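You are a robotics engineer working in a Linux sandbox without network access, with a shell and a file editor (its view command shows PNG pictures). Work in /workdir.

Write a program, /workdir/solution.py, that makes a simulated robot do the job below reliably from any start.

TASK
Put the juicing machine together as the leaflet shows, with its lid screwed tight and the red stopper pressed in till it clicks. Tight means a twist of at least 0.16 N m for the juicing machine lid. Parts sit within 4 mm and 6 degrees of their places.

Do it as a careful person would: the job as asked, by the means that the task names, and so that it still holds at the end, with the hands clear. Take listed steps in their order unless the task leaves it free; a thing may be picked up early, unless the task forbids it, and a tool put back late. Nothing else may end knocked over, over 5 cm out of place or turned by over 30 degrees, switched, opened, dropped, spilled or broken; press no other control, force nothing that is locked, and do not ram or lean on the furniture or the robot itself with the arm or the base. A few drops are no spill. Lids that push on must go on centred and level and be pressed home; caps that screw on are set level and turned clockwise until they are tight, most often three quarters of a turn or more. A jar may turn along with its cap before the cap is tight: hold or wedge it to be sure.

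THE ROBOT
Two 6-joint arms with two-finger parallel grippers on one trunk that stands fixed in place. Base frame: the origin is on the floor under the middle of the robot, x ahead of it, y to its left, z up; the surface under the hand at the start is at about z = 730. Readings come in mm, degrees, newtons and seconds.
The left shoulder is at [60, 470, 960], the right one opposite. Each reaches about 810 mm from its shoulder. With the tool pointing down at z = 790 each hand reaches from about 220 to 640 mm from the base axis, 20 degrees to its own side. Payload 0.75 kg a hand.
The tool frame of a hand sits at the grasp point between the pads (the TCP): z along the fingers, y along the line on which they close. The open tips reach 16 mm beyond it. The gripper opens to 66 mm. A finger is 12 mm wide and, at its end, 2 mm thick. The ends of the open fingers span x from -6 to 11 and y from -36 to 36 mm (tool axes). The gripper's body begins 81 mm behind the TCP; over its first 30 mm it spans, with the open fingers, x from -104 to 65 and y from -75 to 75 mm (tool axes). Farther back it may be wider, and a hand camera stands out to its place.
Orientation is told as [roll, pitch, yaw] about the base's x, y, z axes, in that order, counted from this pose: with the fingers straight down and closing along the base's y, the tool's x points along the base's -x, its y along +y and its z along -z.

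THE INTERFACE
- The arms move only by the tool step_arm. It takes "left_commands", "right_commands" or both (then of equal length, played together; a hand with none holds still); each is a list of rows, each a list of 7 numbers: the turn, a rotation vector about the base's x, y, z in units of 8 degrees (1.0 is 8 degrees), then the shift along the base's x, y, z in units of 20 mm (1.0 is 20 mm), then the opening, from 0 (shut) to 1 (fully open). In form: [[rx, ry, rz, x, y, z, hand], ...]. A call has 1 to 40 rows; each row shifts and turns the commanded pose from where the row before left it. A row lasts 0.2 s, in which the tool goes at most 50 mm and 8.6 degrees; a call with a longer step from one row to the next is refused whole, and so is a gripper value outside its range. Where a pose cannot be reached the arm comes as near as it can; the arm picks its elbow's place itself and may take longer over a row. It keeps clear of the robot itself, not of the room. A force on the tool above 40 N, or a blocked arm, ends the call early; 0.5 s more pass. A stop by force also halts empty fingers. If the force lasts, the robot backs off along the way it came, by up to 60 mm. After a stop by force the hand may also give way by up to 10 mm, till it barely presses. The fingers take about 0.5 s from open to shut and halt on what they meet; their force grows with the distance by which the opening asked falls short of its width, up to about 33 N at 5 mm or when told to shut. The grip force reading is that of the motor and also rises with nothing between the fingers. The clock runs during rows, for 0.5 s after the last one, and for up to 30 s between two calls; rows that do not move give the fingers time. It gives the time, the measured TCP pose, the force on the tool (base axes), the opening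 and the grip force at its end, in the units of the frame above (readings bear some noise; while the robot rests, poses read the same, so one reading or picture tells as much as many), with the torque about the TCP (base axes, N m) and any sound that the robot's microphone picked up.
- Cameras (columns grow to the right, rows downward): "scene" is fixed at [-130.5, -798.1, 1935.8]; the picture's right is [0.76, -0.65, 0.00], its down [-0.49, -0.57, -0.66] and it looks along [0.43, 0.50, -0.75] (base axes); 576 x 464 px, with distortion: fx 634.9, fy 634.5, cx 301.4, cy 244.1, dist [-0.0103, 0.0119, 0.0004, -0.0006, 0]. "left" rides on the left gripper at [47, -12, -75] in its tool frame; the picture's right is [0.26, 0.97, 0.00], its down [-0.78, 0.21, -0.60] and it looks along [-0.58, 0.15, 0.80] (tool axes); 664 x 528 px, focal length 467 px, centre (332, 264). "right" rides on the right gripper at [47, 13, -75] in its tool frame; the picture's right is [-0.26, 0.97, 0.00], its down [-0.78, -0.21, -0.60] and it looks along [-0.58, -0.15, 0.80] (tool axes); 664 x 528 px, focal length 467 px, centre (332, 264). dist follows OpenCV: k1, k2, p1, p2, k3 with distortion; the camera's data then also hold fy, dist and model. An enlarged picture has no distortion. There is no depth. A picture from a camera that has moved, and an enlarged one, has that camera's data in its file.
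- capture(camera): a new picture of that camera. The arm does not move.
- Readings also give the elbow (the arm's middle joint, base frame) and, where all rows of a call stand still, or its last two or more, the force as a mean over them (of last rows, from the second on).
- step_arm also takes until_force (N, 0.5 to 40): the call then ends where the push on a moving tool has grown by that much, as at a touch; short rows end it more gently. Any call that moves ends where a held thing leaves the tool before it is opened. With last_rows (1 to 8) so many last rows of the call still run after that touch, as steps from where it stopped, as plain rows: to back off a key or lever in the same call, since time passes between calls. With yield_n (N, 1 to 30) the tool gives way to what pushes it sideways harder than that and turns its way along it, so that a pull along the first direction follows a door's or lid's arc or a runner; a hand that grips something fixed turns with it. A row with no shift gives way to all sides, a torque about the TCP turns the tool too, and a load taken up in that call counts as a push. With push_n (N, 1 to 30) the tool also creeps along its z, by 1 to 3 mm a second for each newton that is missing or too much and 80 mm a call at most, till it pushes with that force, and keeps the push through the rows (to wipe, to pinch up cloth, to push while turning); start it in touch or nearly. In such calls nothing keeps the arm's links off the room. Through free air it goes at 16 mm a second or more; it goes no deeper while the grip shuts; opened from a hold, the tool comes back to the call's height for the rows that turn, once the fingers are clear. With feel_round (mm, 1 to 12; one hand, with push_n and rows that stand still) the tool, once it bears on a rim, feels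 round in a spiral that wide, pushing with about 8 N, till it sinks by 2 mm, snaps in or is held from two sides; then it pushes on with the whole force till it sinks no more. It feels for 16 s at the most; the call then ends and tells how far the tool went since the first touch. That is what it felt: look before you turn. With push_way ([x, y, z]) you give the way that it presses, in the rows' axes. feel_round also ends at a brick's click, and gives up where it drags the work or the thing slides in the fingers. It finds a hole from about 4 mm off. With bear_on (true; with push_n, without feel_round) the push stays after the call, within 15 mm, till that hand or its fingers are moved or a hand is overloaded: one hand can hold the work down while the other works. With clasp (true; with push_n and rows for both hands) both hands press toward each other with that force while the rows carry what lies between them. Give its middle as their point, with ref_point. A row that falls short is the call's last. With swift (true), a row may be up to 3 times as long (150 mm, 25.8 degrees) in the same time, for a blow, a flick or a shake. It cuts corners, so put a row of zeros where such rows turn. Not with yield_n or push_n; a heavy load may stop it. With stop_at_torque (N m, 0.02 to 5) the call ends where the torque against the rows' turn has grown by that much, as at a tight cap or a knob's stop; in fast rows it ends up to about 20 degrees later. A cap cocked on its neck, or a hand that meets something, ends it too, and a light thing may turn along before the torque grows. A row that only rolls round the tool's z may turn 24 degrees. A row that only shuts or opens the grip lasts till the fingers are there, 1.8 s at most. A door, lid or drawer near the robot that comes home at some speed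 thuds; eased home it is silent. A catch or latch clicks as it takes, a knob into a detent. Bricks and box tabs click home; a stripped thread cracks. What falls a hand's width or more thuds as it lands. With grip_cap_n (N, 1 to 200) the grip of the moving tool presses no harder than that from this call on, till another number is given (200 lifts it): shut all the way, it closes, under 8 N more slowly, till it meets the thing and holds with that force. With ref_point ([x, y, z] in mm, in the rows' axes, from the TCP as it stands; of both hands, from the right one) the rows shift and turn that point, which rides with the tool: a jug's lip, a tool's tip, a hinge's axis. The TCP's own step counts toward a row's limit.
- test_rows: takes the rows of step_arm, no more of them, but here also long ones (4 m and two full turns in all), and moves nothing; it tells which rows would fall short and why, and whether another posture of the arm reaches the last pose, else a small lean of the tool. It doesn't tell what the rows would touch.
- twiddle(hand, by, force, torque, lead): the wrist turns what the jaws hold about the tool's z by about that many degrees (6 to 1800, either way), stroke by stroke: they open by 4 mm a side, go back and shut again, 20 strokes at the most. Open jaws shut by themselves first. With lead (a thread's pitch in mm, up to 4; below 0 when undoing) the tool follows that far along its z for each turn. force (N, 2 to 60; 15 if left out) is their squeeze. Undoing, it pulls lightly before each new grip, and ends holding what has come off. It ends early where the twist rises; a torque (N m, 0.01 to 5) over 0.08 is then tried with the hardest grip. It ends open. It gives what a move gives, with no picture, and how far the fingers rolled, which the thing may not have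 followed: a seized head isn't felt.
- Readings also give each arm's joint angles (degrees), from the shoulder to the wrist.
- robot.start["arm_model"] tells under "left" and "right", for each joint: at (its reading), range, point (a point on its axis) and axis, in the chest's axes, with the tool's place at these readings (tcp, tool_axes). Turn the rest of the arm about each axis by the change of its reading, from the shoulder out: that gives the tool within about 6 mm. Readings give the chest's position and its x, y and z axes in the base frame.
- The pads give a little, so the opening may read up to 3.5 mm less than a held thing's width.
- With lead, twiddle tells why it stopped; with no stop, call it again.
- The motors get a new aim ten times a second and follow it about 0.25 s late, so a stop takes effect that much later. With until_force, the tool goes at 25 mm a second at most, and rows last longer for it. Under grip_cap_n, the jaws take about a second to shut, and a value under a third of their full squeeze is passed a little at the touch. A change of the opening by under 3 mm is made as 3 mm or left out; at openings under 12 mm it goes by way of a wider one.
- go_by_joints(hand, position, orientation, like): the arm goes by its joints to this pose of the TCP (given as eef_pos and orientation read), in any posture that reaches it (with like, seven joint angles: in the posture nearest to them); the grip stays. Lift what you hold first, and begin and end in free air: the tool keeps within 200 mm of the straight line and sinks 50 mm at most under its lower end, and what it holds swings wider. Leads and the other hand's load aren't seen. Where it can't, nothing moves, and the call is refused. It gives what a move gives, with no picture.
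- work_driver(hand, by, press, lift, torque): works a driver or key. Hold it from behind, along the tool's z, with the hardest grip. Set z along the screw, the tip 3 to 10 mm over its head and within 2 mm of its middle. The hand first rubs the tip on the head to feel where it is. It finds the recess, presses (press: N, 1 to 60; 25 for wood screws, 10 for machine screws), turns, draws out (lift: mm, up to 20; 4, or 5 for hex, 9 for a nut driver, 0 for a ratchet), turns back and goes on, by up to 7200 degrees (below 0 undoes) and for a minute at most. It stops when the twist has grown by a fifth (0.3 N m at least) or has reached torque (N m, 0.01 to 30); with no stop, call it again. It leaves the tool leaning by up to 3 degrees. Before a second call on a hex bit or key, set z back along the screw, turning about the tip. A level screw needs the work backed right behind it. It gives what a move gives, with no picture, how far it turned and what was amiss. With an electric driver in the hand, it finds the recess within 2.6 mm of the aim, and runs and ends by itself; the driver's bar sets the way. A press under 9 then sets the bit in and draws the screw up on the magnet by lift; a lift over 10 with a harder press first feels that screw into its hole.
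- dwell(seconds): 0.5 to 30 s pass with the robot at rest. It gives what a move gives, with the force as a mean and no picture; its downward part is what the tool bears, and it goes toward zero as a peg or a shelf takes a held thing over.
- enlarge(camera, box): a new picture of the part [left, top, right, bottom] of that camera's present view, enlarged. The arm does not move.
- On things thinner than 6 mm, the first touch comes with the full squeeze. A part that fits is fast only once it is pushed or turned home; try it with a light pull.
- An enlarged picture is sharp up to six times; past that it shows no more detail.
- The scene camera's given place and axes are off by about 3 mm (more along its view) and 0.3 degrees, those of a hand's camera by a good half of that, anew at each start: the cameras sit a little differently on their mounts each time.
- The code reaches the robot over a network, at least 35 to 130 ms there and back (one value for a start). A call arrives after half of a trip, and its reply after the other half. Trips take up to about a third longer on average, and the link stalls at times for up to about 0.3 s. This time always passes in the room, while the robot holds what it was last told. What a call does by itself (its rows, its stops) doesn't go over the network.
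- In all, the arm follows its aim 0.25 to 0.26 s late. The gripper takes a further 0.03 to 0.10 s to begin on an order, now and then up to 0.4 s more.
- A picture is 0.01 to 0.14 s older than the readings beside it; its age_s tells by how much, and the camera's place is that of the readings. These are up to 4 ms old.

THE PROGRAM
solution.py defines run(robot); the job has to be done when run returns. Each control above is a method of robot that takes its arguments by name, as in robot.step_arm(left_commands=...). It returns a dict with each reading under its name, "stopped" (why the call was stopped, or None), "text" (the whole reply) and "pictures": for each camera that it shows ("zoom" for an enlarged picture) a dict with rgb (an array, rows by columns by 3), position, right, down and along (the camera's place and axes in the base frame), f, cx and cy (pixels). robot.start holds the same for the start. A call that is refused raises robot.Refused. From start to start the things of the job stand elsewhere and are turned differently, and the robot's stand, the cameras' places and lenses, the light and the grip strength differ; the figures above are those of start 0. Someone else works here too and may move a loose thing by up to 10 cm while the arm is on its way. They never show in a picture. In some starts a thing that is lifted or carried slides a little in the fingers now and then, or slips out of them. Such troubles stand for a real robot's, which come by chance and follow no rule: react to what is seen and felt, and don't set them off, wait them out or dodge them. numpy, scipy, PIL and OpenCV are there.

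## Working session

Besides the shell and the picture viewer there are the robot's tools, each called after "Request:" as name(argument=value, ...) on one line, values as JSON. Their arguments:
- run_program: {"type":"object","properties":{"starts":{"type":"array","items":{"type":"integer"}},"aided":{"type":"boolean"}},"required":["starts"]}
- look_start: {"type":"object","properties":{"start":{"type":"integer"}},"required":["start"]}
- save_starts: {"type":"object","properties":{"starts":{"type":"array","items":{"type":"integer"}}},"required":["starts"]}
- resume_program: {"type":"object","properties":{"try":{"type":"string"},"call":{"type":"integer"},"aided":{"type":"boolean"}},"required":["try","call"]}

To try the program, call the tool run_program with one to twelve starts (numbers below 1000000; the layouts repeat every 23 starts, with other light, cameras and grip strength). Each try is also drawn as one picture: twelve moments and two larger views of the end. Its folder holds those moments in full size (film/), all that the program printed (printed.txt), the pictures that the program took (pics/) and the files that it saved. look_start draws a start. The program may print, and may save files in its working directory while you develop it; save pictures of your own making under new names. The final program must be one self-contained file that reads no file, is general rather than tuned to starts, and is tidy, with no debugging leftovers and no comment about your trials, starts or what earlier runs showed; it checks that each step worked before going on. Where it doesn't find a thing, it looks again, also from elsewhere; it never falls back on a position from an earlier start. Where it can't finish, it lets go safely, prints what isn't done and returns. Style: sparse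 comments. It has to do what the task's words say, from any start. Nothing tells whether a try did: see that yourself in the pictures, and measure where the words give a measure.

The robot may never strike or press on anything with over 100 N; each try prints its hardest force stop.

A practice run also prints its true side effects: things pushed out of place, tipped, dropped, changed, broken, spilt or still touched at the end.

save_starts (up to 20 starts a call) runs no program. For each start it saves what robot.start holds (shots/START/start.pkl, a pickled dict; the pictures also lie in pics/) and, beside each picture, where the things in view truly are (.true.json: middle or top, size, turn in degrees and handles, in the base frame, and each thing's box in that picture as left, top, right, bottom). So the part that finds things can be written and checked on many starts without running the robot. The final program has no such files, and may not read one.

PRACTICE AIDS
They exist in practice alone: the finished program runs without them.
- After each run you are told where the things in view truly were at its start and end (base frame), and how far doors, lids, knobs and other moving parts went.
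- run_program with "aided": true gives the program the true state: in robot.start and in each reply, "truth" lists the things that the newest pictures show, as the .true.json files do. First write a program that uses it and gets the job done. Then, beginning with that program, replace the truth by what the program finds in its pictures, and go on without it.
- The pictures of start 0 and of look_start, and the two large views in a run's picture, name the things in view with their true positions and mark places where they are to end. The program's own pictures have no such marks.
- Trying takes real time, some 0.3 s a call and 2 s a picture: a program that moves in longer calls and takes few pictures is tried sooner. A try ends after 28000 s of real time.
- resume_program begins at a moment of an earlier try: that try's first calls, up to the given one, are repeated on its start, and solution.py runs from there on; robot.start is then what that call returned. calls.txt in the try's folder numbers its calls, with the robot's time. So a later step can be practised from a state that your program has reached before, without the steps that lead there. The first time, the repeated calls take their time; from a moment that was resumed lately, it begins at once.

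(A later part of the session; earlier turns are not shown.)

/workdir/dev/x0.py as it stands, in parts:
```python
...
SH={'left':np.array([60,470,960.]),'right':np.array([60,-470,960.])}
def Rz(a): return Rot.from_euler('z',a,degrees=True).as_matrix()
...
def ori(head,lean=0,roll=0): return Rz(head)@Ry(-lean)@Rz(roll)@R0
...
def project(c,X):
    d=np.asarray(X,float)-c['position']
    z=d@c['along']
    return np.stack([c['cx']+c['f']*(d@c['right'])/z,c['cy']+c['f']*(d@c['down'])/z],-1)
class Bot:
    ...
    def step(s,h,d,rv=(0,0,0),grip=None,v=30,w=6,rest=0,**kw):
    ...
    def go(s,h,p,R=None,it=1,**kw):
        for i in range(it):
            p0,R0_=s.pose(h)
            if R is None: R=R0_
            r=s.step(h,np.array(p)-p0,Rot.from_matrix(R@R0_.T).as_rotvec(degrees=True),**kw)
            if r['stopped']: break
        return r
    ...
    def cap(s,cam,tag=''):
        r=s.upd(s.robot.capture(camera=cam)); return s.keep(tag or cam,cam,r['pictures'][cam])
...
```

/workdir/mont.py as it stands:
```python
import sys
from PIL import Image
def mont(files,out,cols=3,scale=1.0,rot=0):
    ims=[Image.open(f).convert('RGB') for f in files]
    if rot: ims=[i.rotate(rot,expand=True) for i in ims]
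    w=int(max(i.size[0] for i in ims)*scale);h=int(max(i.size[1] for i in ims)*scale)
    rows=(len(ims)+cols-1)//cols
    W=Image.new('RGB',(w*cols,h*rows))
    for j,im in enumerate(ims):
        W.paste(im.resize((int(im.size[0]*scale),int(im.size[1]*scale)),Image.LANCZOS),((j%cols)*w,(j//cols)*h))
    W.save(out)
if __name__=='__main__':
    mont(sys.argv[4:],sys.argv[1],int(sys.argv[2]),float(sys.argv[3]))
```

Request:
run_program(starts=[11,15,18,6], aided=true)

```text
start 11: the program ran to its end; ended at 11 s after 24 calls; force stops 0; side effects: none; picture: runs/007_start11/film.png
truly, at the start (base frame, mm): juicing machine base middle [508.0, 33.0, 823.0], turned -90.0 degrees; pulp cup middle [435.0, -379.0, 782.0], turned -100.0 degrees; juice beaker middle [520.0, -165.0, 782.0], turned -90.0 degrees; froth sieve middle [435.0, -265.0, 750.0], turned -90.0 degrees; juicing bowl middle [619.0, 430.0, 777.0], turned -90.0 degrees; shaft seal middle [420.0, -155.0, 744.0], turned -90.0 degrees; wiper cage middle [645.0, -190.0, 766.0], turned -90.0 degrees; strainer basket middle [647.0, -380.0, 772.0], turned -28.0 degrees; juicing auger middle [523.0, 275.0, 775.0], turned -90.0 degrees; feed hopper middle [648.0, 275.0, 757.0], turned -90.0 degrees; food pusher middle [257.0, 220.0, 775.0], turned -54.0 degrees; juicing machine lid middle [453.0, 438.0, 775.0], turned -90.0 degrees; spout stopper middle [260.0, -190.0, 741.0], turned -121.0 degrees; juicing machine fittings tray middle [545.0, -265.0, 734.0], turned -90.0 degrees
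truly, at the end (base frame, mm): juicing machine base middle [508.0, 33.0, 823.0], turned -90.0 degrees; pulp cup middle [435.0, -379.0, 782.0], turned -100.0 degrees; juice beaker middle [520.0, -165.0, 782.0], turned -90.0 degrees; froth sieve middle [435.0, -265.0, 750.0], turned -90.0 degrees; juicing bowl middle [619.0, 430.0, 777.0], turned -90.0 degrees; shaft seal middle [420.0, -155.0, 744.0], turned -90.0 degrees; wiper cage middle [645.0, -190.0, 766.0], turned -90.0 degrees; strainer basket middle [647.0, -380.0, 772.0], turned -28.0 degrees; juicing auger middle [523.0, 275.0, 775.0], turned -90.0 degrees; feed hopper middle [648.0, 275.0, 757.0], turned -90.0 degrees; food pusher middle [257.0, 220.0, 775.0], turned -54.0 degrees; juicing machine lid middle [453.0, 438.0, 775.0], turned -90.0 degrees; spout stopper middle [260.0, -190.0, 741.0], turned -121.0 degrees
left [-0.1 -0.9  1. ] [0.38 1.14 0.41]
left [-0.3 -0.2 -0.1] [-0.05  0.09 -0.2 ]
left [-0.3  0.  -0.1] [-0.09 -0.05 -0.3 ]
left [-0.4  0.2 -0.3] [-0.09 -0.05 -0.3 ]
right [3.1 0.4 2.3] [ 0.13  0.62 -0.4 ]
right [-1.1  0.  -0.7] [-0.16  0.32  0.1 ]
right [-0.7 -0.2 -0.4] [ 0.07 -0.27  0.1 ]
right [-0.6 -0.3 -0.4] [ 0.07 -0.27  0.1 ]
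6.2996156215667725
16.862673044204712

start 15: the program ran to its end; ended at 13 s after 25 calls; force stops 0; side effects: none; picture: runs/007_start15/film.png
truly, at the start (base frame, mm): juicing machine base middle [535.0, -50.0, 823.0], turned -84.0 degrees; pulp cup middle [520.0, -486.0, 782.0], turned -95.0 degrees; juice beaker middle [538.0, -287.0, 782.0], turned -95.0 degrees; froth sieve middle [417.0, -345.0, 750.0], turned -73.0 degrees; juicing bowl middle [604.0, 330.0, 777.0], turned -90.0 degrees; shaft seal middle [542.0, -370.0, 744.0], turned 82.0 degrees; wiper cage middle [660.0, -323.0, 766.0], turned -95.0 degrees; strainer basket middle [647.0, -472.0, 772.0], turned -95.0 degrees; juicing auger middle [507.0, 175.0, 775.0], turned -90.0 degrees; feed hopper middle [632.0, 175.0, 757.0], turned -90.0 degrees; food pusher middle [404.0, 196.0, 780.0], turned -90.0 degrees; juicing machine lid middle [438.0, 339.0, 775.0], turned -90.0 degrees; spout stopper middle [259.0, -383.0, 741.0], turned 104.0 degrees; juicing machine parts tray middle [530.0, 265.0, 734.0], turned -90.0 degrees; juicing machine fittings tray middle [554.0, -389.0, 734.0], turned -95.0 degrees
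truly, at the end (base frame, mm): juicing machine base middle [535.0, -50.0, 823.0], turned -84.0 degrees; pulp cup middle [520.0, -486.0, 782.0], turned -95.0 degrees; juice beaker middle [538.0, -287.0, 782.0], turned -95.0 degrees; froth sieve middle [417.0, -345.0, 750.0], turned -73.0 degrees; juicing bowl middle [604.0, 330.0, 777.0], turned -90.0 degrees; shaft seal middle [542.0, -370.0, 744.0], turned 82.0 degrees; wiper cage middle [660.0, -323.0, 766.0], turned -95.0 degrees; strainer basket middle [647.0, -472.0, 772.0], turned -95.0 degrees; juicing auger middle [507.0, 175.0, 775.0], turned -90.0 degrees; feed hopper middle [632.0, 175.0, 757.0], turned -90.0 degrees; food pusher middle [404.0, 196.0, 780.0], turned -90.0 degrees; juicing machine lid middle [438.0, 339.0, 775.0], turned -90.0 degrees; spout stopper middle [259.0, -383.0, 741.0], turned 104.0 degrees
left [0.8 0.2 5. ] [0.29 1.09 0.41]
left [-1.2  0.  -0.4] [-0.15  0.26 -0.4 ]
left [-0.1  0.2 -0.7] [-0.17 -0.1  -0.  ]
left [-0.1  0.4 -0.6] [-0.17 -0.1  -0.  ]
right [ 0.5 -0.8  5.2] [ 0.51  0.28 -0.3 ]
right [-0.3  0.1  0.2] [0.27 0.07 0.1 ]
right [-0.3  0.1 -0.1] [0.27 0.07 0.1 ]
right [-0.1 -0.8 -2.8] [-0.57  0.21  0.2 ]
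6.2386863231658936
17.342396020889282

start 18: the program ran to its end; ended at 12 s after 24 calls; force stops 0; side effects: none; picture: runs/007_start18/film.png
truly, at the start (base frame, mm): juicing machine base middle [534.0, 56.0, 823.0], turned -89.0 degrees; pulp cup middle [541.0, -413.0, 782.0], turned -88.0 degrees; juice beaker middle [535.0, -213.0, 782.0], turned -88.0 degrees; froth sieve middle [453.0, -316.0, 750.0], turned -88.0 degrees; juicing bowl middle [608.0, 465.0, 777.0], turned -89.0 degrees; shaft seal middle [290.0, -153.0, 740.0], turned -43.0 degrees; wiper cage middle [661.0, -235.0, 766.0], turned -88.0 degrees; strainer basket middle [665.0, -385.0, 772.0], turned -88.0 degrees; juicing auger middle [514.0, 309.0, 775.0], turned -89.0 degrees; feed hopper middle [639.0, 310.0, 757.0], turned -89.0 degrees; food pusher middle [416.0, 349.0, 780.0], turned -161.0 degrees; juicing machine lid middle [442.0, 471.0, 775.0], turned -89.0 degrees; spout stopper middle [449.0, -392.0, 746.0], turned -129.0 degrees; juicing machine fittings tray middle [563.0, -313.0, 734.0], turned -88.0 degrees
truly, at the end (base frame, mm): juicing machine base middle [534.0, 56.0, 823.0], turned -89.0 degrees; pulp cup middle [541.0, -413.0, 782.0], turned -88.0 degrees; juice beaker middle [535.0, -213.0, 782.0], turned -88.0 degrees; froth sieve middle [453.0, -316.0, 750.0], turned -88.0 degrees; juicing bowl middle [608.0, 465.0, 777.0], turned -89.0 degrees; shaft seal middle [290.0, -153.0, 740.0], turned -43.0 degrees; wiper cage middle [661.0, -235.0, 766.0], turned -88.0 degrees; strainer basket middle [665.0, -385.0, 772.0], turned -88.0 degrees; juicing auger middle [514.0, 309.0, 775.0], turned -89.0 degrees; feed hopper middle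 [639.0, 310.0, 757.0], turned -89.0 degrees; food pusher middle [416.0, 349.0, 780.0], turned -161.0 degrees; juicing machine lid middle [442.0, 471.0, 775.0], turned -89.0 degrees; spout stopper middle [449.0, -392.0, 746.0], turned -129.0 degrees
left [ 2.6 -1.8  1.5] [-0.06  0.89  0.5 ]
left [-2.3  1.2  1. ] [ 0.16  0.32 -0.5 ]
left [-1.2  0.3  0.8] [-0.09 -0.05 -0.1 ]
left [-1.   0.5  0.8] [-0.09 -0.05 -0.  ]
right [ 1.8 -1.2  1.1] [ 0.01  0.81 -0.3 ]
right [-0.6 -0.1  0.4] [0.08 0.53 0.2 ]
right [ 0.3 -0.3 -0.5] [-0.06 -0.31  0.1 ]
right [-0.2 -0.1 -0.5] [-0.06 -0.31  0.1 ]
6.364421367645264
17.34815216064453

start 6: the program ran to its end; ended at 13 s after 25 calls; force stops 0; side effects: none; picture: runs/007_start6/film.png
truly, at the start (base frame, mm): juicing machine base middle [521.0, -64.0, 823.0], turned -88.0 degrees; pulp cup middle [481.0, -474.0, 782.0], turned -90.0 degrees; juice beaker middle [480.0, -274.0, 782.0], turned -90.0 degrees; froth sieve middle [276.0, -512.0, 745.0], turned 80.0 degrees; juicing bowl middle [567.0, 355.0, 777.0], turned -93.0 degrees; shaft seal middle [228.0, -327.0, 740.0], turned -78.0 degrees; wiper cage middle [605.0, -298.0, 766.0], turned -90.0 degrees; strainer basket middle [633.0, -469.0, 772.0], turned 145.0 degrees; juicing auger middle [463.0, 205.0, 775.0], turned -93.0 degrees; feed hopper middle [588.0, 198.0, 757.0], turned -93.0 degrees; food pusher middle [361.0, 230.0, 780.0], turned -93.0 degrees; juicing machine lid middle [402.0, 371.0, 775.0], turned -93.0 degrees; spout stopper middle [376.0, -449.0, 746.0], turned -78.0 degrees; juicing machine fittings tray middle [505.0, -374.0, 734.0], turned -90.0 degrees; juicing machine parts tray middle [490.0, 293.0, 734.0], turned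 -93.0 degrees
truly, at the end (base frame, mm): juicing machine base middle [521.0, -64.0, 823.0], turned -88.0 degrees; pulp cup middle [481.0, -474.0, 782.0], turned -90.0 degrees; juice beaker middle [480.0, -274.0, 782.0], turned -90.0 degrees; froth sieve middle [276.0, -512.0, 745.0], turned 80.0 degrees; juicing bowl middle [567.0, 355.0, 777.0], turned -93.0 degrees; shaft seal middle [228.0, -327.0, 740.0], turned -78.0 degrees; wiper cage middle [605.0, -298.0, 766.0], turned -90.0 degrees; strainer basket middle [633.0, -469.0, 772.0], turned 145.0 degrees; juicing auger middle [463.0, 205.0, 775.0], turned -93.0 degrees; feed hopper middle [588.0, 198.0, 757.0], turned -93.0 degrees; food pusher middle [361.0, 230.0, 780.0], turned -93.0 degrees; juicing machine lid middle [402.0, 371.0, 775.0], turned -93.0 degrees; spout stopper middle [376.0, -449.0, 746.0], turned -78.0 degrees; juicing machine parts tray middle [490.0, 293.0, 734.0], turned -93.0 degrees
left [1.6 0.5 6.8] [-0.21  1.15  0.5 ]
left [-2.1  0.3  0.2] [-0.06  0.31 -0.4 ]
left [-1.1  0.5  0.6] [ 0.14 -0.04 -0.3 ]
left [-0.5 -0.7  0.2] [-0.21 -0.24  0.  ]
right [-0.3 -0.7  4.1] [ 0.32  0.16 -0.3 ]
right [-0.1  0.8  0.9] [0.55 0.15 0.1 ]
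right [-0.1  0.7 -0.4] [ 0.26 -0.15  0.1 ]
right [-0.6 -1.1 -2.3] [-0.66  0.26  0.1 ]
6.48242974281311
19.147364139556885
```

```bash
cd /workdir; ls runs; ls runs/*_start15
```

```text
003_start1
004_start0
005_start11
006_start11
007_start11
007_start15
007_start18
007_start6
calls.txt
film
film.png
k001_scene.png
k002_full.png
k003_juicing_machine_base.png
k004_pulp_cup.png
k005_juice_beaker.png
k006_froth_sieve.png
k007_juicing_bowl.png
k008_shaft_seal.png
k009_wiper_cage.png
k010_strainer_basket.png
k011_juicing_auger.png
k012_feed_hopper.png
k013_food_pusher.png
k014_juicing_machine_lid.png
k015_spout_stopper.png
k016_juicing_machine_parts_tray.png
k017_juicing_machine_fittings_tray.png
log.pkl
pics
printed.txt
solution.py
```

```bash
cd /workdir; python3 mont.py /tmp/a.png 3 1 runs/007_start15/k00[3-9]*.png runs/007_start15/k01[0-5]*.png
```

```text
(no output)
```

View /tmp/a.png

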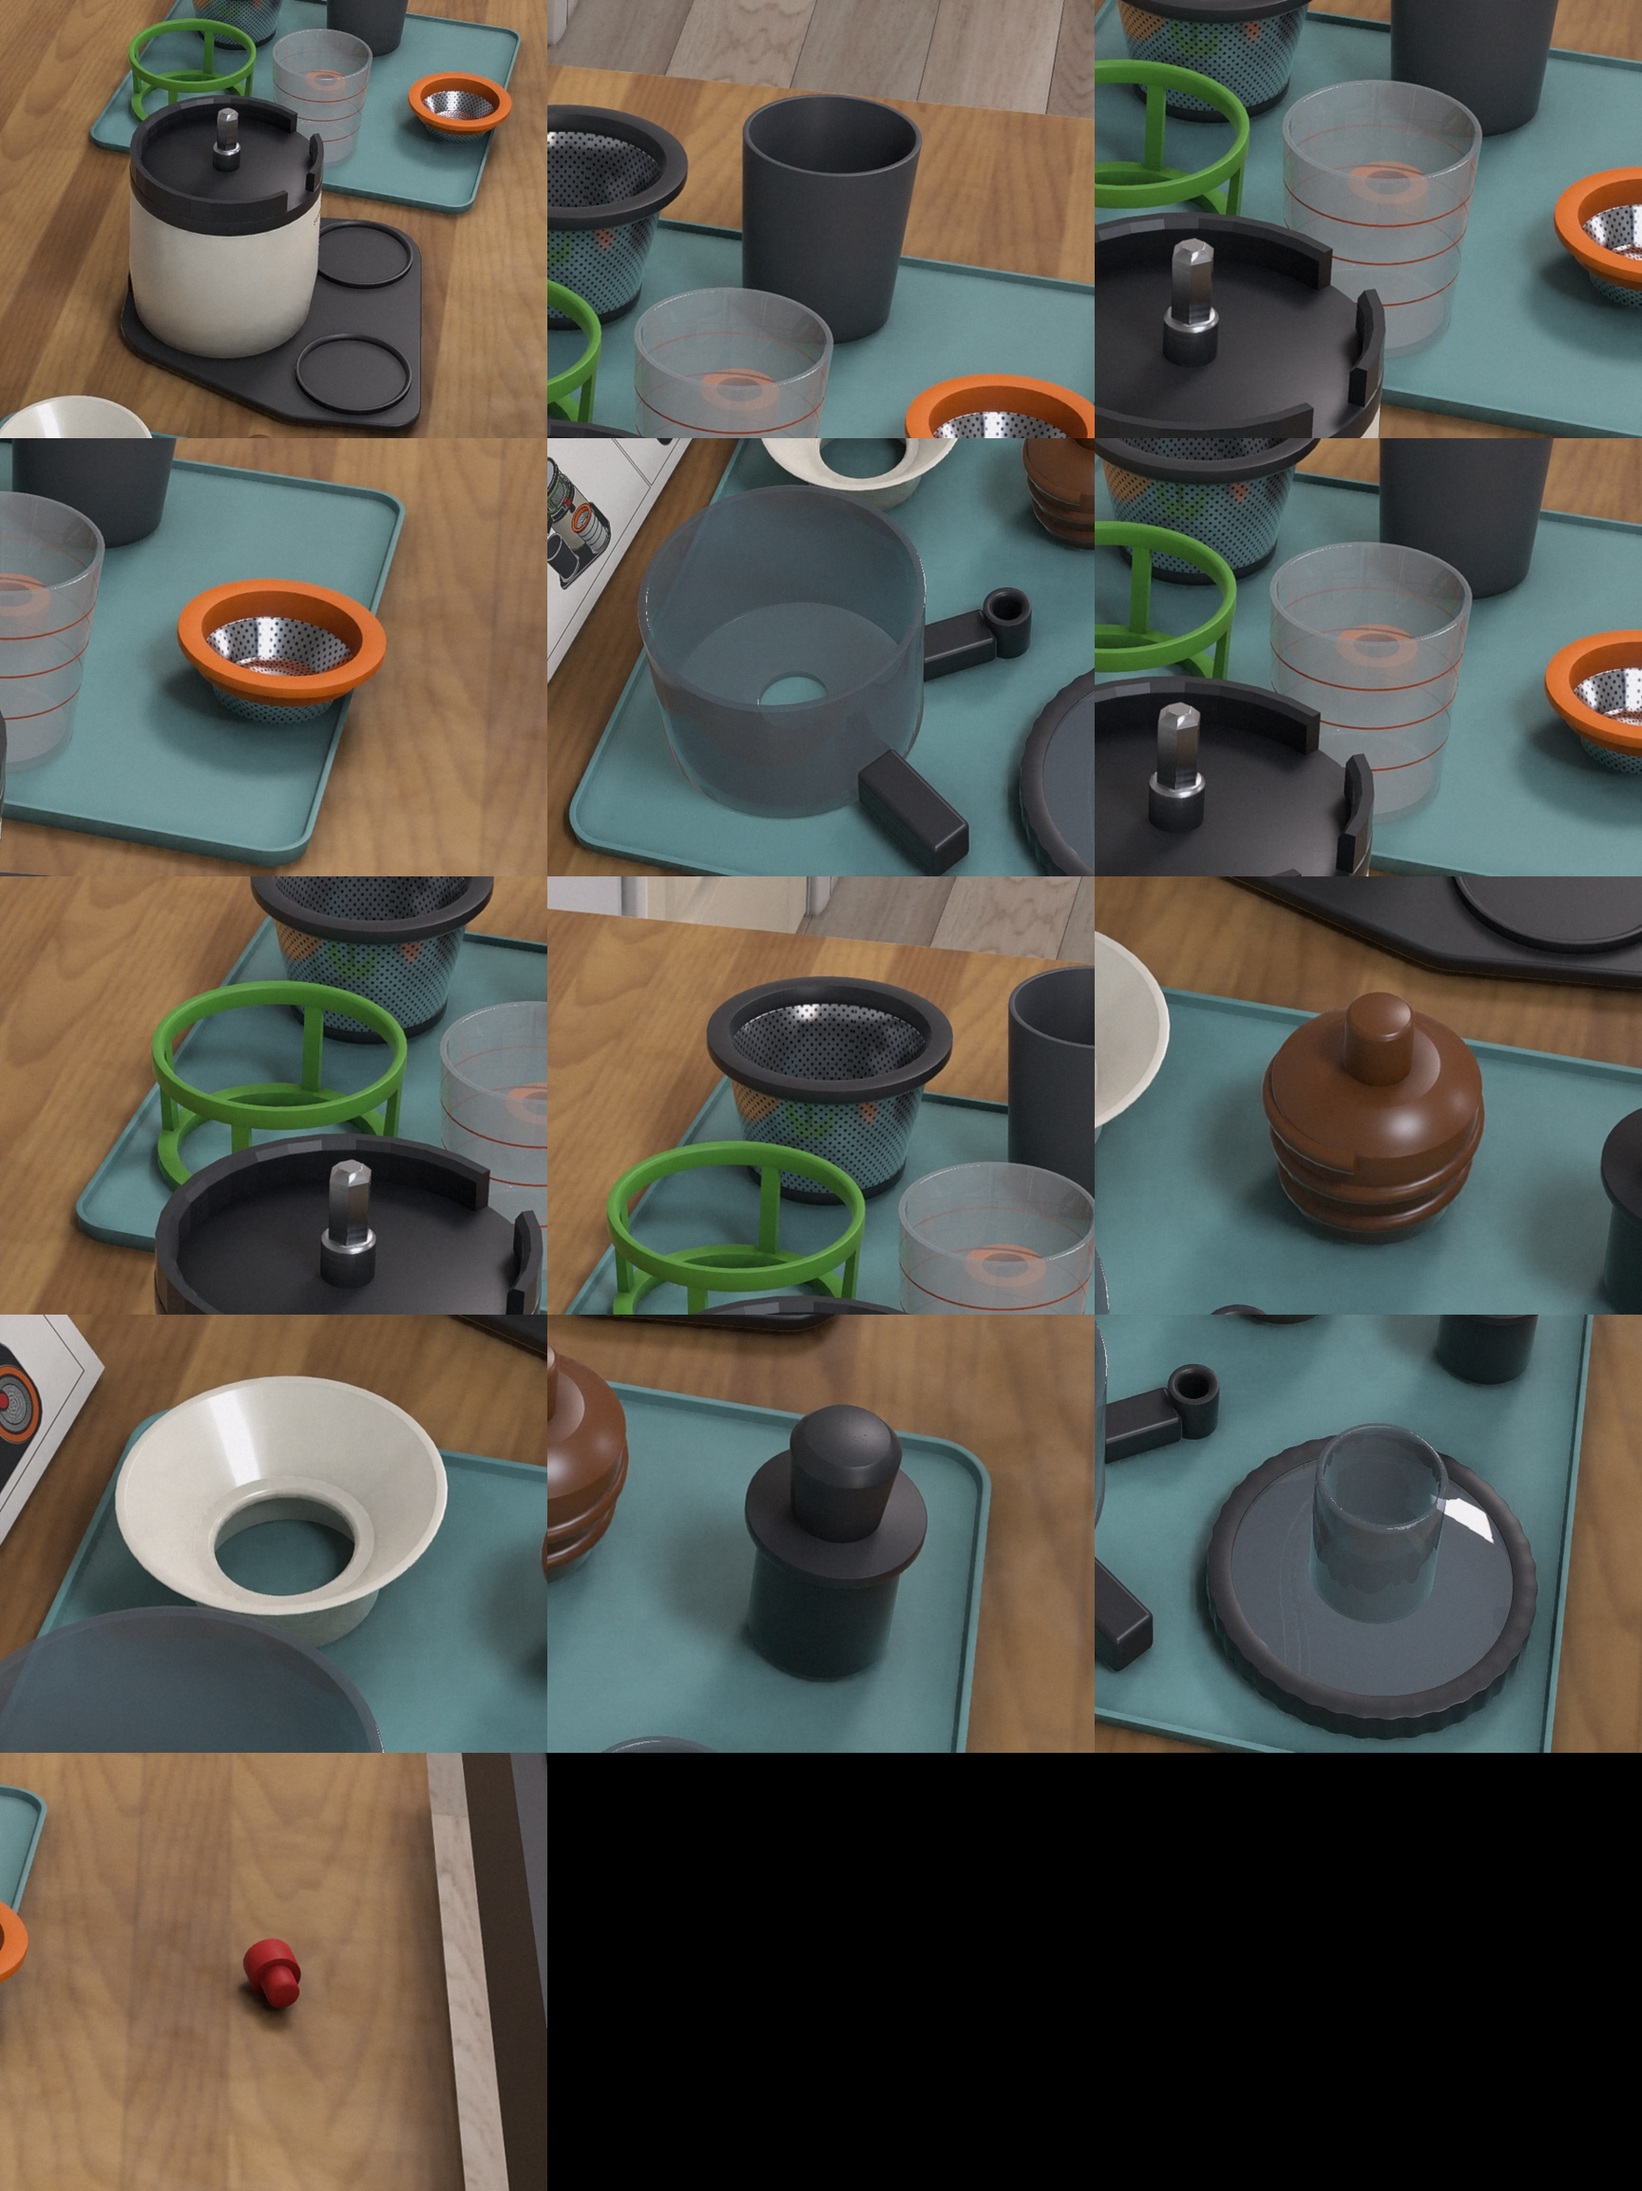

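```bash
cd /workdir; cat > dev/t1.py <<'E'
from x0 import *
def back(c,u,z):
    d=c['along']+c['right']*(u[0]-c['cx'])/c['f']+c['down']*(u[1]-c['cy'])/c['f']
    return c['position']+d*(z-c['position'][2])/d[2]
L=pickle.load(open('../runs/007_start15/log.pkl','rb'))
c=L[2]; print(c['tag'],c['truth']['juicing machine base'],c['f'])
s=1728/1658
print('shaft',back(c,(230*s,113*s),916))
for u in ((365,256),(357,376)): print('ring',back(c,np.array(u)*s,742))
for u in ((131,150),(328,160),(228,100),(228,205)): print('collar',back(c,np.array(u)*s,885))
c=L[7+1]; print(c['tag'],back(c,(287*s,(1065-885)*s),797),c['truth']['wiper cage']['centre'])
E
cd dev; python3 t1.py
```

```text
juicing_machine_base {'name': 'juicing machine base', 'centre': [535.0, -50.0, 823.0], 'size': [244.0, 231.0, 186.0], 'yaw': -84.0, 'tilt': 0, 'foot_top_z': [730.0, 916.0]} 1578.2
shaft [573.27 -44.56 916.  ]
ring [ 474.29 -129.45  742.  ]
ring [461.15  13.83 742.  ]
collar [641.05 -27.93 885.  ]
collar [502.35 -48.44 885.  ]
collar [ 586.94 -109.19  885.  ]
collar [560.42  20.93 885.  ]
wiper_cage [ 654.13 -311.35  797.  ] [660.0, -323.0, 766.0]
```

```bash
cd /workdir; cat > solution.py <<'E'
import sys; sys.path.insert(0,'/workdir/dev')
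from x0 import *
def run(robot):
    b=Bot(robot); h='right'
    t=b.truth['juicing machine base']; a=np.radians(t['yaw']+90)
    ax=np.array(t['centre'][:2])+37.5*np.array([np.cos(a),np.sin(a)])
    d=ax-SH[h][:2]; head=np.degrees(np.arctan2(d[1],d[0]))
    R=ori(head,30); p=np.array([*ax,912.])
    b.go(h,p-R[:,2]*90,R,it=2); b.cap(h)
    b.go(h,p-R[:,2]*30,R,it=2); b.cap(h)
    b.go(h,p,R,it=2,v=10); b.cap(h)
    r=b.step(h,[0,0,0],grip=0,rest=3); print(r[h+'_finger_gap'],r[h+'_grasp_force'],r[h+'_force']); b.cap(h)
    for i in range(12):
        r=b.step(h,[-10,0,0],v=3)
        print(r[h+'_eef_pos'],r[h+'_force'],r[h+'_finger_gap'],b.truth['juicing machine base']['centre'],b.truth['juicing machine base']['yaw'])
    r=b.step(h,[0,0,0],grip=1,rest=3)
    b.step(h,[-30,-30,100]); b.cap('scene')
E
```

```text
(no output)
```

Request:
run_program(starts=[17], aided=true)

```text
start 17: the program ran to its end; ended at 30 s after 26 calls; force stops 0; side effects: none; picture: runs/008_start17/film.png
truly, at the start (base frame, mm): juicing machine base middle [494.0, -60.0, 823.0], turned -93.0 degrees; pulp cup middle [453.0, -485.0, 782.0], turned -110.0 degrees; juice beaker middle [470.0, -265.0, 782.0], turned -90.0 degrees; froth sieve middle [385.0, -365.0, 750.0], turned -90.0 degrees; juicing bowl middle [569.0, 330.0, 777.0], turned -90.0 degrees; shaft seal middle [370.0, -255.0, 744.0], turned -90.0 degrees; wiper cage middle [595.0, -290.0, 766.0], turned -90.0 degrees; strainer basket middle [595.0, -440.0, 772.0], turned -90.0 degrees; juicing auger middle [473.0, 175.0, 775.0], turned -90.0 degrees; feed hopper middle [598.0, 175.0, 757.0], turned -90.0 degrees; food pusher middle [346.0, 198.0, 780.0], turned 91.0 degrees; juicing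 machine lid middle [403.0, 338.0, 775.0], turned -90.0 degrees; spout stopper middle [313.0, -252.0, 744.0], turned 176.0 degrees; juicing machine fittings tray middle [495.0, -365.0, 734.0], turned -90.0 degrees; juicing machine parts tray middle [495.0, 265.0, 734.0], turned -90.0 degrees
truly, at the end (base frame, mm): juicing machine base middle [408.0, -78.0, 823.0], turned -82.0 degrees; pulp cup middle [454.0, -487.0, 782.0], turned -110.0 degrees; juice beaker middle [469.0, -267.0, 782.0], turned -90.0 degrees; froth sieve middle [385.0, -368.0, 750.0], turned -90.0 degrees; juicing bowl middle [569.0, 330.0, 777.0], turned -90.0 degrees; shaft seal middle [369.0, -258.0, 744.0], turned -90.0 degrees; wiper cage middle [594.0, -291.0, 766.0], turned -90.0 degrees; strainer basket middle [595.0, -441.0, 772.0], turned -90.0 degrees; juicing auger middle [473.0, 175.0, 775.0], turned -90.0 degrees; feed hopper middle [598.0, 175.0, 757.0], turned -90.0 degrees; food pusher middle [346.0, 198.0, 780.0], turned 91.0 degrees; juicing machine lid middle [403.0, 338.0, 775.0], turned -90.0 degrees; juicing machine fittings tray middle [495.0, -367.0, 734.0], turned -89.0 degrees; juicing machine parts tray middle [495.0, 265.0, 734.0], turned -90.0 degrees
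15.1 26.0 [-3.7, -3.0, 0.7]
[530.9, -59.4, 913.0] [14.6, 12.2, 2.9] 15.1 [493.0, -60.0, 823.0] -93.0
[524.2, -62.0, 912.7] [15.9, 12.9, 2.7] 15.0 [488.0, -62.0, 823.0] -93.0
[516.9, -64.1, 912.6] [17.8, 13.8, 1.0] 15.0 [481.0, -65.0, 823.0] -92.0
[508.8, -66.1, 912.6] [17.1, 12.0, 1.3] 14.7 [474.0, -67.0, 823.0] -90.0
[500.2, -68.2, 912.7] [17.6, 11.9, 1.0] 14.6 [466.0, -70.0, 823.0] -89.0
[491.9, -70.0, 912.3] [15.4, 10.2, 1.3] 14.6 [458.0, -72.0, 823.0] -88.0
[485.0, -70.9, 912.3] [17.2, 11.4, 0.9] 14.3 [452.0, -74.0, 823.0] -87.0
[476.0, -72.9, 911.8] [17.1, 10.7, 0.5] 14.0 [444.0, -76.0, 823.0] -85.0
[467.1, -74.0, 911.6] [17.9, 9.7, -0.1] 13.9 [436.0, -77.0, 823.0] -84.0
[456.2, -72.9, 911.7] [16.8, 9.4, 0.5] 13.8 [425.0, -77.0, 823.0] -83.0
[445.4, -73.0, 911.6] [16.8, 9.7, -0.2] 13.8 [415.0, -77.0, 823.0] -82.0
[438.6, -73.7, 911.7] [17.6, 10.2, 0.2] 13.8 [409.0, -78.0, 823.0] -82.0
```

```bash
cd /workdir/dev
cat > t2.py <<'E'
from x0 import *
from scipy.ndimage import map_coordinates, gaussian_filter
import matplotlib
E
python3 -c "import matplotlib" ; python3 -c "import numba"; python3 -c "import torch"; pip list 2>/dev/null | head -40; which gcc g++ cc
```

```text
Traceback (most recent call last):
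  File "<string>", line 1, in <module>
    import matplotlib
ModuleNotFoundError: No module named 'matplotlib'
Traceback (most recent call last):
  File "<string>", line 1, in <module>
    import numba
ModuleNotFoundError: No module named 'numba'
Traceback (most recent call last):
  File "<string>", line 1, in <module>
    import torch
ModuleNotFoundError: No module named 'torch'
which: no gcc in (/usr/local/sbin:/usr/local/bin:/usr/sbin:/usr/bin:/sbin:/bin)
which: no g++ in (/usr/local/sbin:/usr/local/bin:/usr/sbin:/usr/bin:/sbin:/bin)
which: no cc in (/usr/local/sbin:/usr/local/bin:/usr/sbin:/usr/bin:/sbin:/bin)
```

```bash
cd /workdir/dev; cat > t2.py <<'E'
from x0 import *
import glob,sys
from scipy.ndimage import map_coordinates
from scipy.optimize import minimize
def grads(img,s=0.8):
    L=np.log(img.astype(np.float32)+20); L=cv2.GaussianBlur(L,(0,0),s)
    gx=cv2.Sobel(L,-1,1,0)/8; gy=cv2.Sobel(L,-1,0,1)/8
    return (gx*gx).sum(2),(gx*gy).sum(2),(gy*gy).sum(2)
TH=np.linspace(0,2*np.pi,120,endpoint=False)
def cs(c,G,ax,r,z,sh=(0,0),cap=0.06):
    r=np.asarray(r,float)[...,None]; z=np.asarray(z,float)[...,None]
    X=np.stack(np.broadcast_arrays(ax[0]+r*np.cos(TH),ax[1]+r*np.sin(TH),ax[2]+z),-1)
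    u=project(c,X)+np.array(sh); t=np.roll(u,-1,-2)-np.roll(u,1,-2); t/=np.linalg.norm(t,axis=-1,keepdims=True)+1e-9
    g=[map_coordinates(a,[u[...,1]-.5,u[...,0]-.5],order=1) for a in G]
    nx,ny=t[...,1],-t[...,0]
    v=g[0]*nx*nx+2*g[1]*nx*ny+g[2]*ny*ny; w=g[0]+g[2]
    v=np.sqrt(np.maximum(2*v-w,0))
    return (v/(v+cap)).mean(-1)
TOP={'pulp cup':[(43,95)],'juice beaker':[(43,95)],'froth sieve':[(46,31)],'shaft seal':[(19,19)],'wiper cage':[(58,62)],'strainer basket':[(59.5,72)],'feed hopper':[(55,43.5)],'food pusher':[(28,57)],'juicing machine lid':[(26,81)],'juicing auger':[(10,78)],'juicing bowl':[(64,85)]}
def axis(t):
    a=np.radians(t['yaw']+90); c=np.array([*t['centre'][:2],t['foot_top_z'][0]]); R=Rz(t['yaw']+90)
    if t['name']=='juicing machine base': return c+R@[37.5,0,0]
    if t['name']=='juicing bowl': return c+R@[20,10.5,0]
    return c
def calib(L):
    items=[]
    for c in L:
        n=c['tag'].replace('_',' ')
        if n in('pulp cup','juice beaker','froth sieve','wiper cage','feed hopper'):
            img=cv2.imread(c['dir']+'/'+c['file']); items.append((c,n,[grads(img,s) for s in (4,1.2)]))
    sh=[]
    A=[];B=[]
    for c,n,G in items:
        ax=axis(c['truth'][n]); r,z=TOP[n][0]
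        best=max(((cs(c,G[1],ax,r,z,(x,y)),x,y) for x in range(-30,31,1) for y in range(-30,31,1)))
        print(n,best,c['f'])
        sh.append(np.array(best[1:])/c['f'])
    return np.median(sh,0)
if __name__=='__main__':
    out={}
    for d in sorted(glob.glob('../runs/007_*')):
        L=pickle.load(open(d+'/log.pkl','rb'))
        for c in L: c['dir']=d
        print(d); out[d]=(L,calib(L))
    pickle.dump(out,open('/tmp/cal.pkl','wb'))
E
time python3 t2.py
```

```text
../runs/007_start11
pulp cup (np.float64(0.6616474191809483), -4, -6) 3200.6
juice beaker (np.float64(0.5702066931900203), -3, -9) 3165.8
froth sieve (np.float64(0.7536482622306949), -4, -8) 3204.2
wiper cage (np.float64(0.6461607600244533), -1, -9) 3207.7
feed hopper (np.float64(0.5085559511563027), -4, -17) 3211.3
../runs/007_start15
pulp cup (np.float64(0.7160834121988607), 1, 2) 3147.7
juice beaker (np.float64(0.5893774630639964), 3, 2) 3154.6
froth sieve (np.float64(0.7645973428914057), 3, 0) 3192.7
wiper cage (np.float64(0.7248708776764976), 3, 4) 3154.6
feed hopper (np.float64(0.7483285459907235), 8, 1) 3199.8
../runs/007_start18
pulp cup (np.float64(0.6063957817092337), -4, -9) 2915.0
juice beaker (np.float64(0.5806920737002644), -2, -8) 2956.7
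froth sieve (np.float64(0.7868581131009414), -4, -8) 2953.4
wiper cage (np.float64(0.6518529915888576), -4, -9) 2956.7
feed hopper (np.float64(0.7948417957746631), -3, -7) 2956.7
../runs/007_start6
pulp cup (np.float64(0.5135306846984381), -5, -19) 2843.8
juice beaker (np.float64(0.6494981221334594), -5, -17) 2850.1
froth sieve (np.float64(0.7163457562296761), -1, -20) 2843.8
wiper cage (np.float64(0.6067143913851081), -4, -16) 2847.0
feed hopper (np.float64(0.787715764843437), -2, -16) 2809.8
real	0m7.819s
user	0m7.849s
sys	0m0.080s
```

```bash
cd /workdir/dev; cat > t3.py <<'E'
from t2 import *
from scipy.ndimage import maximum_filter
cal=pickle.load(open('/tmp/cal.pkl','rb'))
SZ={'pulp cup':(46,100),'juice beaker':(46,100),'froth sieve':(50,36),'shaft seal':(22,24),'wiper cage':(62,66),'strainer basket':(63,78),'feed hopper':(58,48),'food pusher':(32,94),'juicing machine lid':(74,86),'juicing auger':(42,84),'juicing bowl':(70,90),'juicing machine base':(80,190)}
tiles=[]
for n,(R,H) in SZ.items():
    rs=np.arange(4,R,.25); zs=np.arange(-3,H,.25); views=[]
    for d,(L,sh) in cal.items():
        for c in L:
            if c['tag'].replace('_',' ')==n:
                G=grads(cv2.imread(d+'/'+c['file']),1.0); ax=axis(c['truth'][n]); views.append([c,G,ax,sh*c['f']])
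    def smap(v): return np.array([cs(v[0],v[1],v[2],rs,np.full_like(rs,z),v[3],0.03) for z in zs])
    if n in TOP and n not in('food pusher','juicing auger','juicing bowl','juicing machine lid','strainer basket','shaft seal'):
        for v in views:
            r,z=TOP[n][0]
            v[3]=max(((cs(v[0],v[1],v[2],r-.3,z-.3,v[3]+(x,y)),tuple(v[3]+(x,y))) for x in np.arange(-8,8,.5) for y in np.arange(-8,8,.5)))[1]
    else:
        # centre sideways by symmetry, keep the height
        for v in views:
            best=(0,)
            for x in np.arange(-9,9.1,1):
                m=np.array([cs(v[0],v[1],v[2],rs[::2],np.full_like(rs[::2],z),v[3]+(x,0),0.03) for z in zs[::2]]).max()
                best=max(best,(m,x))
            v[3]=v[3]+(best[1],0)
    Ss=[smap(v) for v in views]
    print(n)
    for S in Ss:
        pk=np.argwhere((S==maximum_filter(S,5))&(S>.45*S.max())); pk=sorted(pk,key=lambda p:-S[tuple(p)])[:9]
        print('    ',' '.join('(%.1f,%.1f|%d)'%(rs[j],zs[i],100*S[i,j]) for i,j in pk))
E
time python3 t3.py
```

```text
pulp cup
     (39.8,95.0|87) (40.8,96.0|85) (42.8,94.8|83) (10.2,77.0|52) (12.8,78.5|51) (13.5,77.8|50) (8.2,76.0|50) (15.8,78.8|49) (4.5,74.8|48)
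     (39.8,94.8|90) (42.8,94.5|85) (41.0,93.8|84) (4.0,73.5|53) (37.8,91.8|52) (37.0,98.2|46) (34.2,99.5|45) (35.0,90.2|44) (8.2,77.0|43)
     (40.0,94.8|87) (42.8,94.8|79) (41.0,98.8|67) (41.5,91.2|59) (36.2,-0.5|53) (38.8,90.8|52) (36.8,1.8|50) (37.2,3.5|49) (39.5,86.8|47)
     (39.8,94.8|81) (41.0,97.2|80) (42.5,94.8|74) (41.2,92.5|66) (38.5,92.0|55) (36.0,0.0|52) (37.0,89.5|52) (36.2,1.2|51) (37.8,87.2|50)
juice beaker
     (42.8,94.8|74) (41.2,95.8|67) (40.5,72.5|53) (38.5,97.5|47) (39.5,52.2|43) (40.8,52.8|41) (38.8,92.5|38) (6.8,23.0|38) (28.5,61.5|38)
     (43.0,94.8|73) (41.5,96.0|66) (41.8,71.8|66) (41.8,73.5|63) (42.8,72.8|63) (40.8,53.2|59) (39.8,52.5|57) (40.5,51.8|56) (5.2,8.5|51)
     (42.8,94.8|73) (40.5,51.5|62) (41.5,97.8|61) (40.0,52.5|61) (38.5,30.5|58) (39.0,29.5|58) (41.2,72.5|58) (41.8,71.5|58) (39.5,30.8|58)
     (42.8,94.8|81) (41.5,96.5|71) (39.8,94.5|66) (41.8,71.5|63) (41.5,73.5|62) (41.0,72.5|61) (38.8,29.8|60) (42.2,72.5|60) (40.2,53.8|59)
froth sieve
     (45.8,30.8|87) (35.5,31.0|85) (47.2,28.2|77) (36.2,15.8|70) (35.5,15.0|70) (33.8,18.0|68) (25.5,24.2|68) (26.8,23.5|68) (31.8,19.8|68)
     (35.5,30.8|90) (45.8,30.8|87) (34.0,32.2|72) (26.0,24.0|71) (33.8,18.0|70) (44.2,25.0|69) (36.2,16.2|69) (31.0,20.2|67) (30.0,21.0|65)
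     (46.2,28.8|89) (35.5,30.5|89) (45.8,30.8|87) (23.8,2.5|76) (8.8,2.8|76) (6.5,2.8|74) (32.2,21.0|74) (32.8,20.2|72) (28.5,10.0|70)
     (35.2,32.0|86) (46.2,30.0|84) (45.5,32.2|81) (31.5,23.5|75) (23.5,4.2|74) (8.8,4.5|73) (6.2,4.5|72) (24.2,6.0|67) (11.2,4.5|66)
shaft seal
     (10.5,19.2|91) (18.8,19.2|85) (14.5,23.0|70) (8.8,16.8|68) (5.0,14.2|62) (19.0,5.2|61) (6.8,15.0|60) (18.2,4.0|60) (15.0,15.8|60)
     (10.8,18.5|59) (19.0,18.5|56) (5.5,23.2|48) (4.0,22.8|47) (7.8,16.5|43) (12.5,20.2|41) (15.0,21.5|40) (11.2,0.2|40) (8.5,-1.0|38)
     (10.8,19.5|93) (18.8,19.5|87) (17.8,3.0|65) (21.0,13.2|62) (7.5,11.0|61) (19.5,8.2|57) (15.0,9.5|57) (14.2,7.8|57) (11.2,1.0|55)
     (10.5,21.0|91) (18.8,21.0|82) (19.2,8.2|66) (18.5,6.5|65) (5.2,12.2|64) (6.8,14.2|56) (14.8,14.0|54) (19.0,3.8|51) (13.8,12.8|51)
wiper cage
     (57.5,61.5|79) (54.5,58.8|67) (55.8,63.5|67) (52.8,60.2|66) (49.8,55.2|65) (52.5,65.2|58) (57.2,57.0|54) (54.5,50.2|54) (5.2,42.0|53)
     (57.8,61.5|85) (53.0,60.5|79) (56.5,63.0|76) (54.5,59.2|76) (55.2,50.2|68) (49.0,55.2|67) (61.2,55.2|60) (58.8,53.5|60) (7.2,32.0|58)
     (57.8,61.8|80) (53.0,60.5|74) (56.0,7.8|73) (47.0,8.0|73) (52.8,52.8|68) (56.8,5.5|67) (55.5,48.2|66) (45.2,3.8|66) (54.2,62.5|65)
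     (57.8,61.8|78) (52.8,60.2|77) (54.0,62.0|70) (55.5,7.8|69) (55.8,64.2|68) (55.2,49.2|65) (51.8,54.2|65) (47.0,7.5|65) (58.5,53.8|64)
strainer basket
     (59.0,73.0|85) (48.8,73.2|73) (39.2,7.8|72) (38.8,0.5|70) (37.8,6.2|68) (59.2,67.0|68) (37.2,-0.8|67) (35.8,-2.0|66) (36.5,5.5|66)
     (59.2,73.2|87) (48.5,73.2|77) (4.0,32.0|72) (46.5,65.8|72) (59.5,67.2|69) (40.8,68.8|66) (43.2,69.8|66) (5.0,50.2|66) (52.0,61.5|64)
     (59.2,75.8|85) (48.8,75.8|76) (60.0,73.5|75) (46.2,70.2|69) (36.2,10.5|68) (31.0,0.2|67) (29.5,11.0|62) (28.8,12.8|60) (30.0,2.5|59)
     (59.0,74.5|81) (48.5,74.5|68) (4.2,57.8|67) (60.5,72.0|64) (6.2,67.2|59) (37.2,-0.8|57) (39.2,3.2|57) (40.2,14.0|57) (39.8,4.2|57)
feed hopper
     (23.0,18.8|86) (54.0,44.2|86) (27.2,12.2|57) (25.0,14.8|57) (18.5,13.0|56) (23.5,7.5|54) (51.0,44.5|53) (29.8,-0.8|53) (5.8,38.5|50)
     (54.5,43.2|92) (23.2,17.8|89) (53.2,41.2|63) (52.8,45.8|61) (17.2,10.5|57) (17.8,11.2|57) (27.0,12.0|56) (24.5,14.2|53) (22.5,7.0|50)
     (54.5,43.2|93) (23.0,17.2|91) (17.8,11.2|66) (20.2,9.0|65) (30.5,-1.8|61) (15.8,9.2|60) (16.8,6.2|59) (18.2,7.5|59) (13.0,6.8|57)
     (54.2,43.2|92) (23.0,19.2|81) (23.5,16.0|77) (5.2,10.5|60) (12.2,12.5|60) (9.5,10.5|57) (11.0,26.8|57) (25.8,23.0|57) (7.8,10.8|56)
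food pusher
     (16.8,88.8|75) (27.8,60.5|64) (12.8,93.8|64) (28.5,58.0|53) (20.2,2.8|52) (21.8,6.8|51) (21.2,5.2|50) (22.0,4.0|50) (23.0,5.5|49)
     (17.0,86.2|76) (13.0,91.2|72) (28.0,58.0|69) (22.5,1.0|56) (28.5,55.5|55) (13.8,57.8|54) (20.5,-1.2|52) (12.5,55.8|49) (11.0,93.8|47)
     (17.0,84.5|75) (13.2,89.2|69) (27.8,55.8|61) (22.2,2.2|60) (14.2,56.2|60) (4.0,74.0|58) (28.0,51.8|53) (21.5,-1.5|52) (20.5,-3.0|52)
     (12.8,89.5|72) (17.0,84.5|70) (4.0,76.5|62) (27.8,56.2|62) (21.8,1.8|58) (22.8,2.8|57) (15.2,87.2|57) (20.2,-3.0|56) (28.2,52.0|56)
juicing machine lid
     (59.0,23.5|79) (69.0,24.0|73) (63.5,33.0|64) (26.5,85.8|64) (25.0,84.8|61) (72.8,17.0|61) (24.0,85.8|59) (62.2,30.5|59) (61.5,29.0|58)
     (70.2,16.8|79) (23.8,81.8|71) (59.8,16.2|68) (25.0,83.8|67) (24.8,78.8|65) (26.5,81.2|64) (69.0,-1.5|61) (64.5,24.8|60) (70.5,1.8|60)
     (25.0,79.5|71) (27.0,77.2|60) (70.2,13.2|59) (59.8,13.0|58) (70.8,-1.5|48) (70.5,0.5|44) (65.2,20.0|44) (72.2,11.0|41) (21.2,83.5|41)
     (25.0,81.0|74) (59.8,14.8|72) (27.2,78.8|67) (70.0,15.0|63) (4.2,64.2|47) (65.2,19.5|46) (70.2,0.0|45) (72.5,1.8|45) (66.5,20.2|44)
juicing auger
     (10.5,82.5|68) (33.5,54.8|65) (9.2,83.8|61) (36.8,48.5|52) (10.8,62.5|48) (34.8,35.0|45) (35.8,41.0|45) (37.2,44.2|45) (19.8,62.5|44)
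     (10.5,78.8|74) (9.5,80.2|72) (10.2,79.5|72) (34.0,50.0|63) (10.5,57.2|56) (36.5,44.8|54) (11.8,59.0|54) (36.5,39.0|54) (36.0,42.8|51)
     (10.5,77.8|78) (9.8,79.2|72) (34.0,48.8|71) (36.8,43.2|65) (11.2,57.0|63) (4.0,18.0|63) (37.0,40.2|60) (35.0,46.2|59) (36.0,34.8|58)
     (10.8,77.8|81) (9.2,79.2|77) (33.8,49.0|73) (37.5,43.0|63) (35.0,47.0|62) (20.0,57.5|61) (34.5,40.2|60) (33.8,25.2|59) (34.5,25.5|59)
juicing bowl
     (11.2,28.0|41) (12.0,29.8|37) (10.8,31.5|32) (67.5,89.8|30) (68.8,89.8|29) (31.8,58.0|29) (69.8,86.8|28) (58.2,21.5|28) (58.2,20.8|28)
     (9.0,26.5|48) (7.8,25.0|47) (11.5,24.0|44) (10.0,22.0|43) (61.2,13.8|43) (14.5,18.2|39) (66.5,89.2|39) (13.5,16.2|37) (13.0,20.8|36)
     (65.5,76.8|61) (63.5,79.0|51) (61.0,81.0|41) (61.5,76.5|37) (55.0,85.5|31) (55.8,84.8|31) (58.8,-3.0|29) (63.5,74.2|28) (63.2,8.2|27)
     (65.5,78.2|68) (63.2,80.0|62) (60.8,81.8|46) (59.0,83.0|44) (55.0,85.0|40) (53.5,86.0|39) (4.0,40.8|36) (60.2,75.2|35) (62.2,8.5|34)
juicing machine base
     (7.5,184.2|93) (62.0,155.0|77) (70.2,130.0|75) (6.0,182.0|74) (5.0,186.5|74) (70.5,132.2|74) (10.0,157.0|73) (69.2,157.8|72) (4.0,151.5|71)
     (7.5,183.0|89) (70.0,156.0|74) (10.5,156.2|73) (63.5,152.5|73) (4.0,151.0|73) (70.8,130.0|72) (70.8,129.2|72) (9.8,154.5|71) (10.8,141.8|70)
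     (7.0,183.8|94) (71.2,132.2|78) (71.2,131.5|78) (70.0,129.8|77) (69.5,157.2|74) (4.8,186.8|73) (4.0,179.8|72) (62.8,154.8|71) (67.0,160.8|70)
     (7.5,182.5|94) (4.0,178.8|75) (70.5,129.0|74) (62.8,153.0|74) (4.0,150.0|73) (69.5,155.5|72) (10.5,155.8|70) (65.2,156.0|70) (4.0,185.2|68)
real	5m4.174s
user	4m57.468s
sys	0m0.130s
```

```bash
cd /workdir/dev; cat > t4.py <<'E'
from t2 import *
cal=pickle.load(open('/tmp/cal.pkl','rb'))
def ortho(d,n,z,ext,s=2.0):
    L,sh=cal[d]; c=[c for c in L if c['tag'].replace('_',' ')==n][0]; t=c['truth'][n]
    ax=axis(t); R=Rz(t['yaw']+90)
    x0,x1,y0,y1=ext
    X,Y=np.meshgrid(np.arange(x0,x1,1/s),np.arange(y1,y0,-1/s))
    P=np.stack([X,Y,np.full_like(X,z)],-1)@R.T+ax
    u=(project(c,P)+sh*c['f']-.5).astype(np.float32)
    im=cv2.remap(cv2.imread(d+'/'+c['file']),u[...,0],u[...,1],cv2.INTER_CUBIC)
    im=(255*(im/255.)**.6).astype(np.uint8)
    for x in range(int(np.ceil(x0/20)*20),x1,20):
        cv2.putText(im,str(x),(int((x-x0)*s)-8,10),0,.33,(0,255,255))
        for y in range(int(np.ceil(y0/20)*20),y1,20):
            cv2.drawMarker(im,(int((x-x0)*s),int((y1-y)*s)),(0,255,255),0,5)
            cv2.putText(im,str(y),(0,int((y1-y)*s)+4),0,.33,(0,255,255))
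    return im
D=sorted(cal)
a=np.hstack([ortho(d,'juicing machine base',8,(-170,100,-135,135)) for d in (D[0],D[2],D[3])])
b=np.hstack([ortho(D[1],'juicing machine base',156,(-90,90,-90,90),3),ortho(D[1],'juicing bowl',26,(-140,40,-90,90),3),ortho(D[0],'juicing bowl',26,(-140,40,-90,90),3)])
cv2.imwrite('/tmp/a.png',np.vstack([a,b]))
E
python3 t4.py
```

```text
(no output)
```

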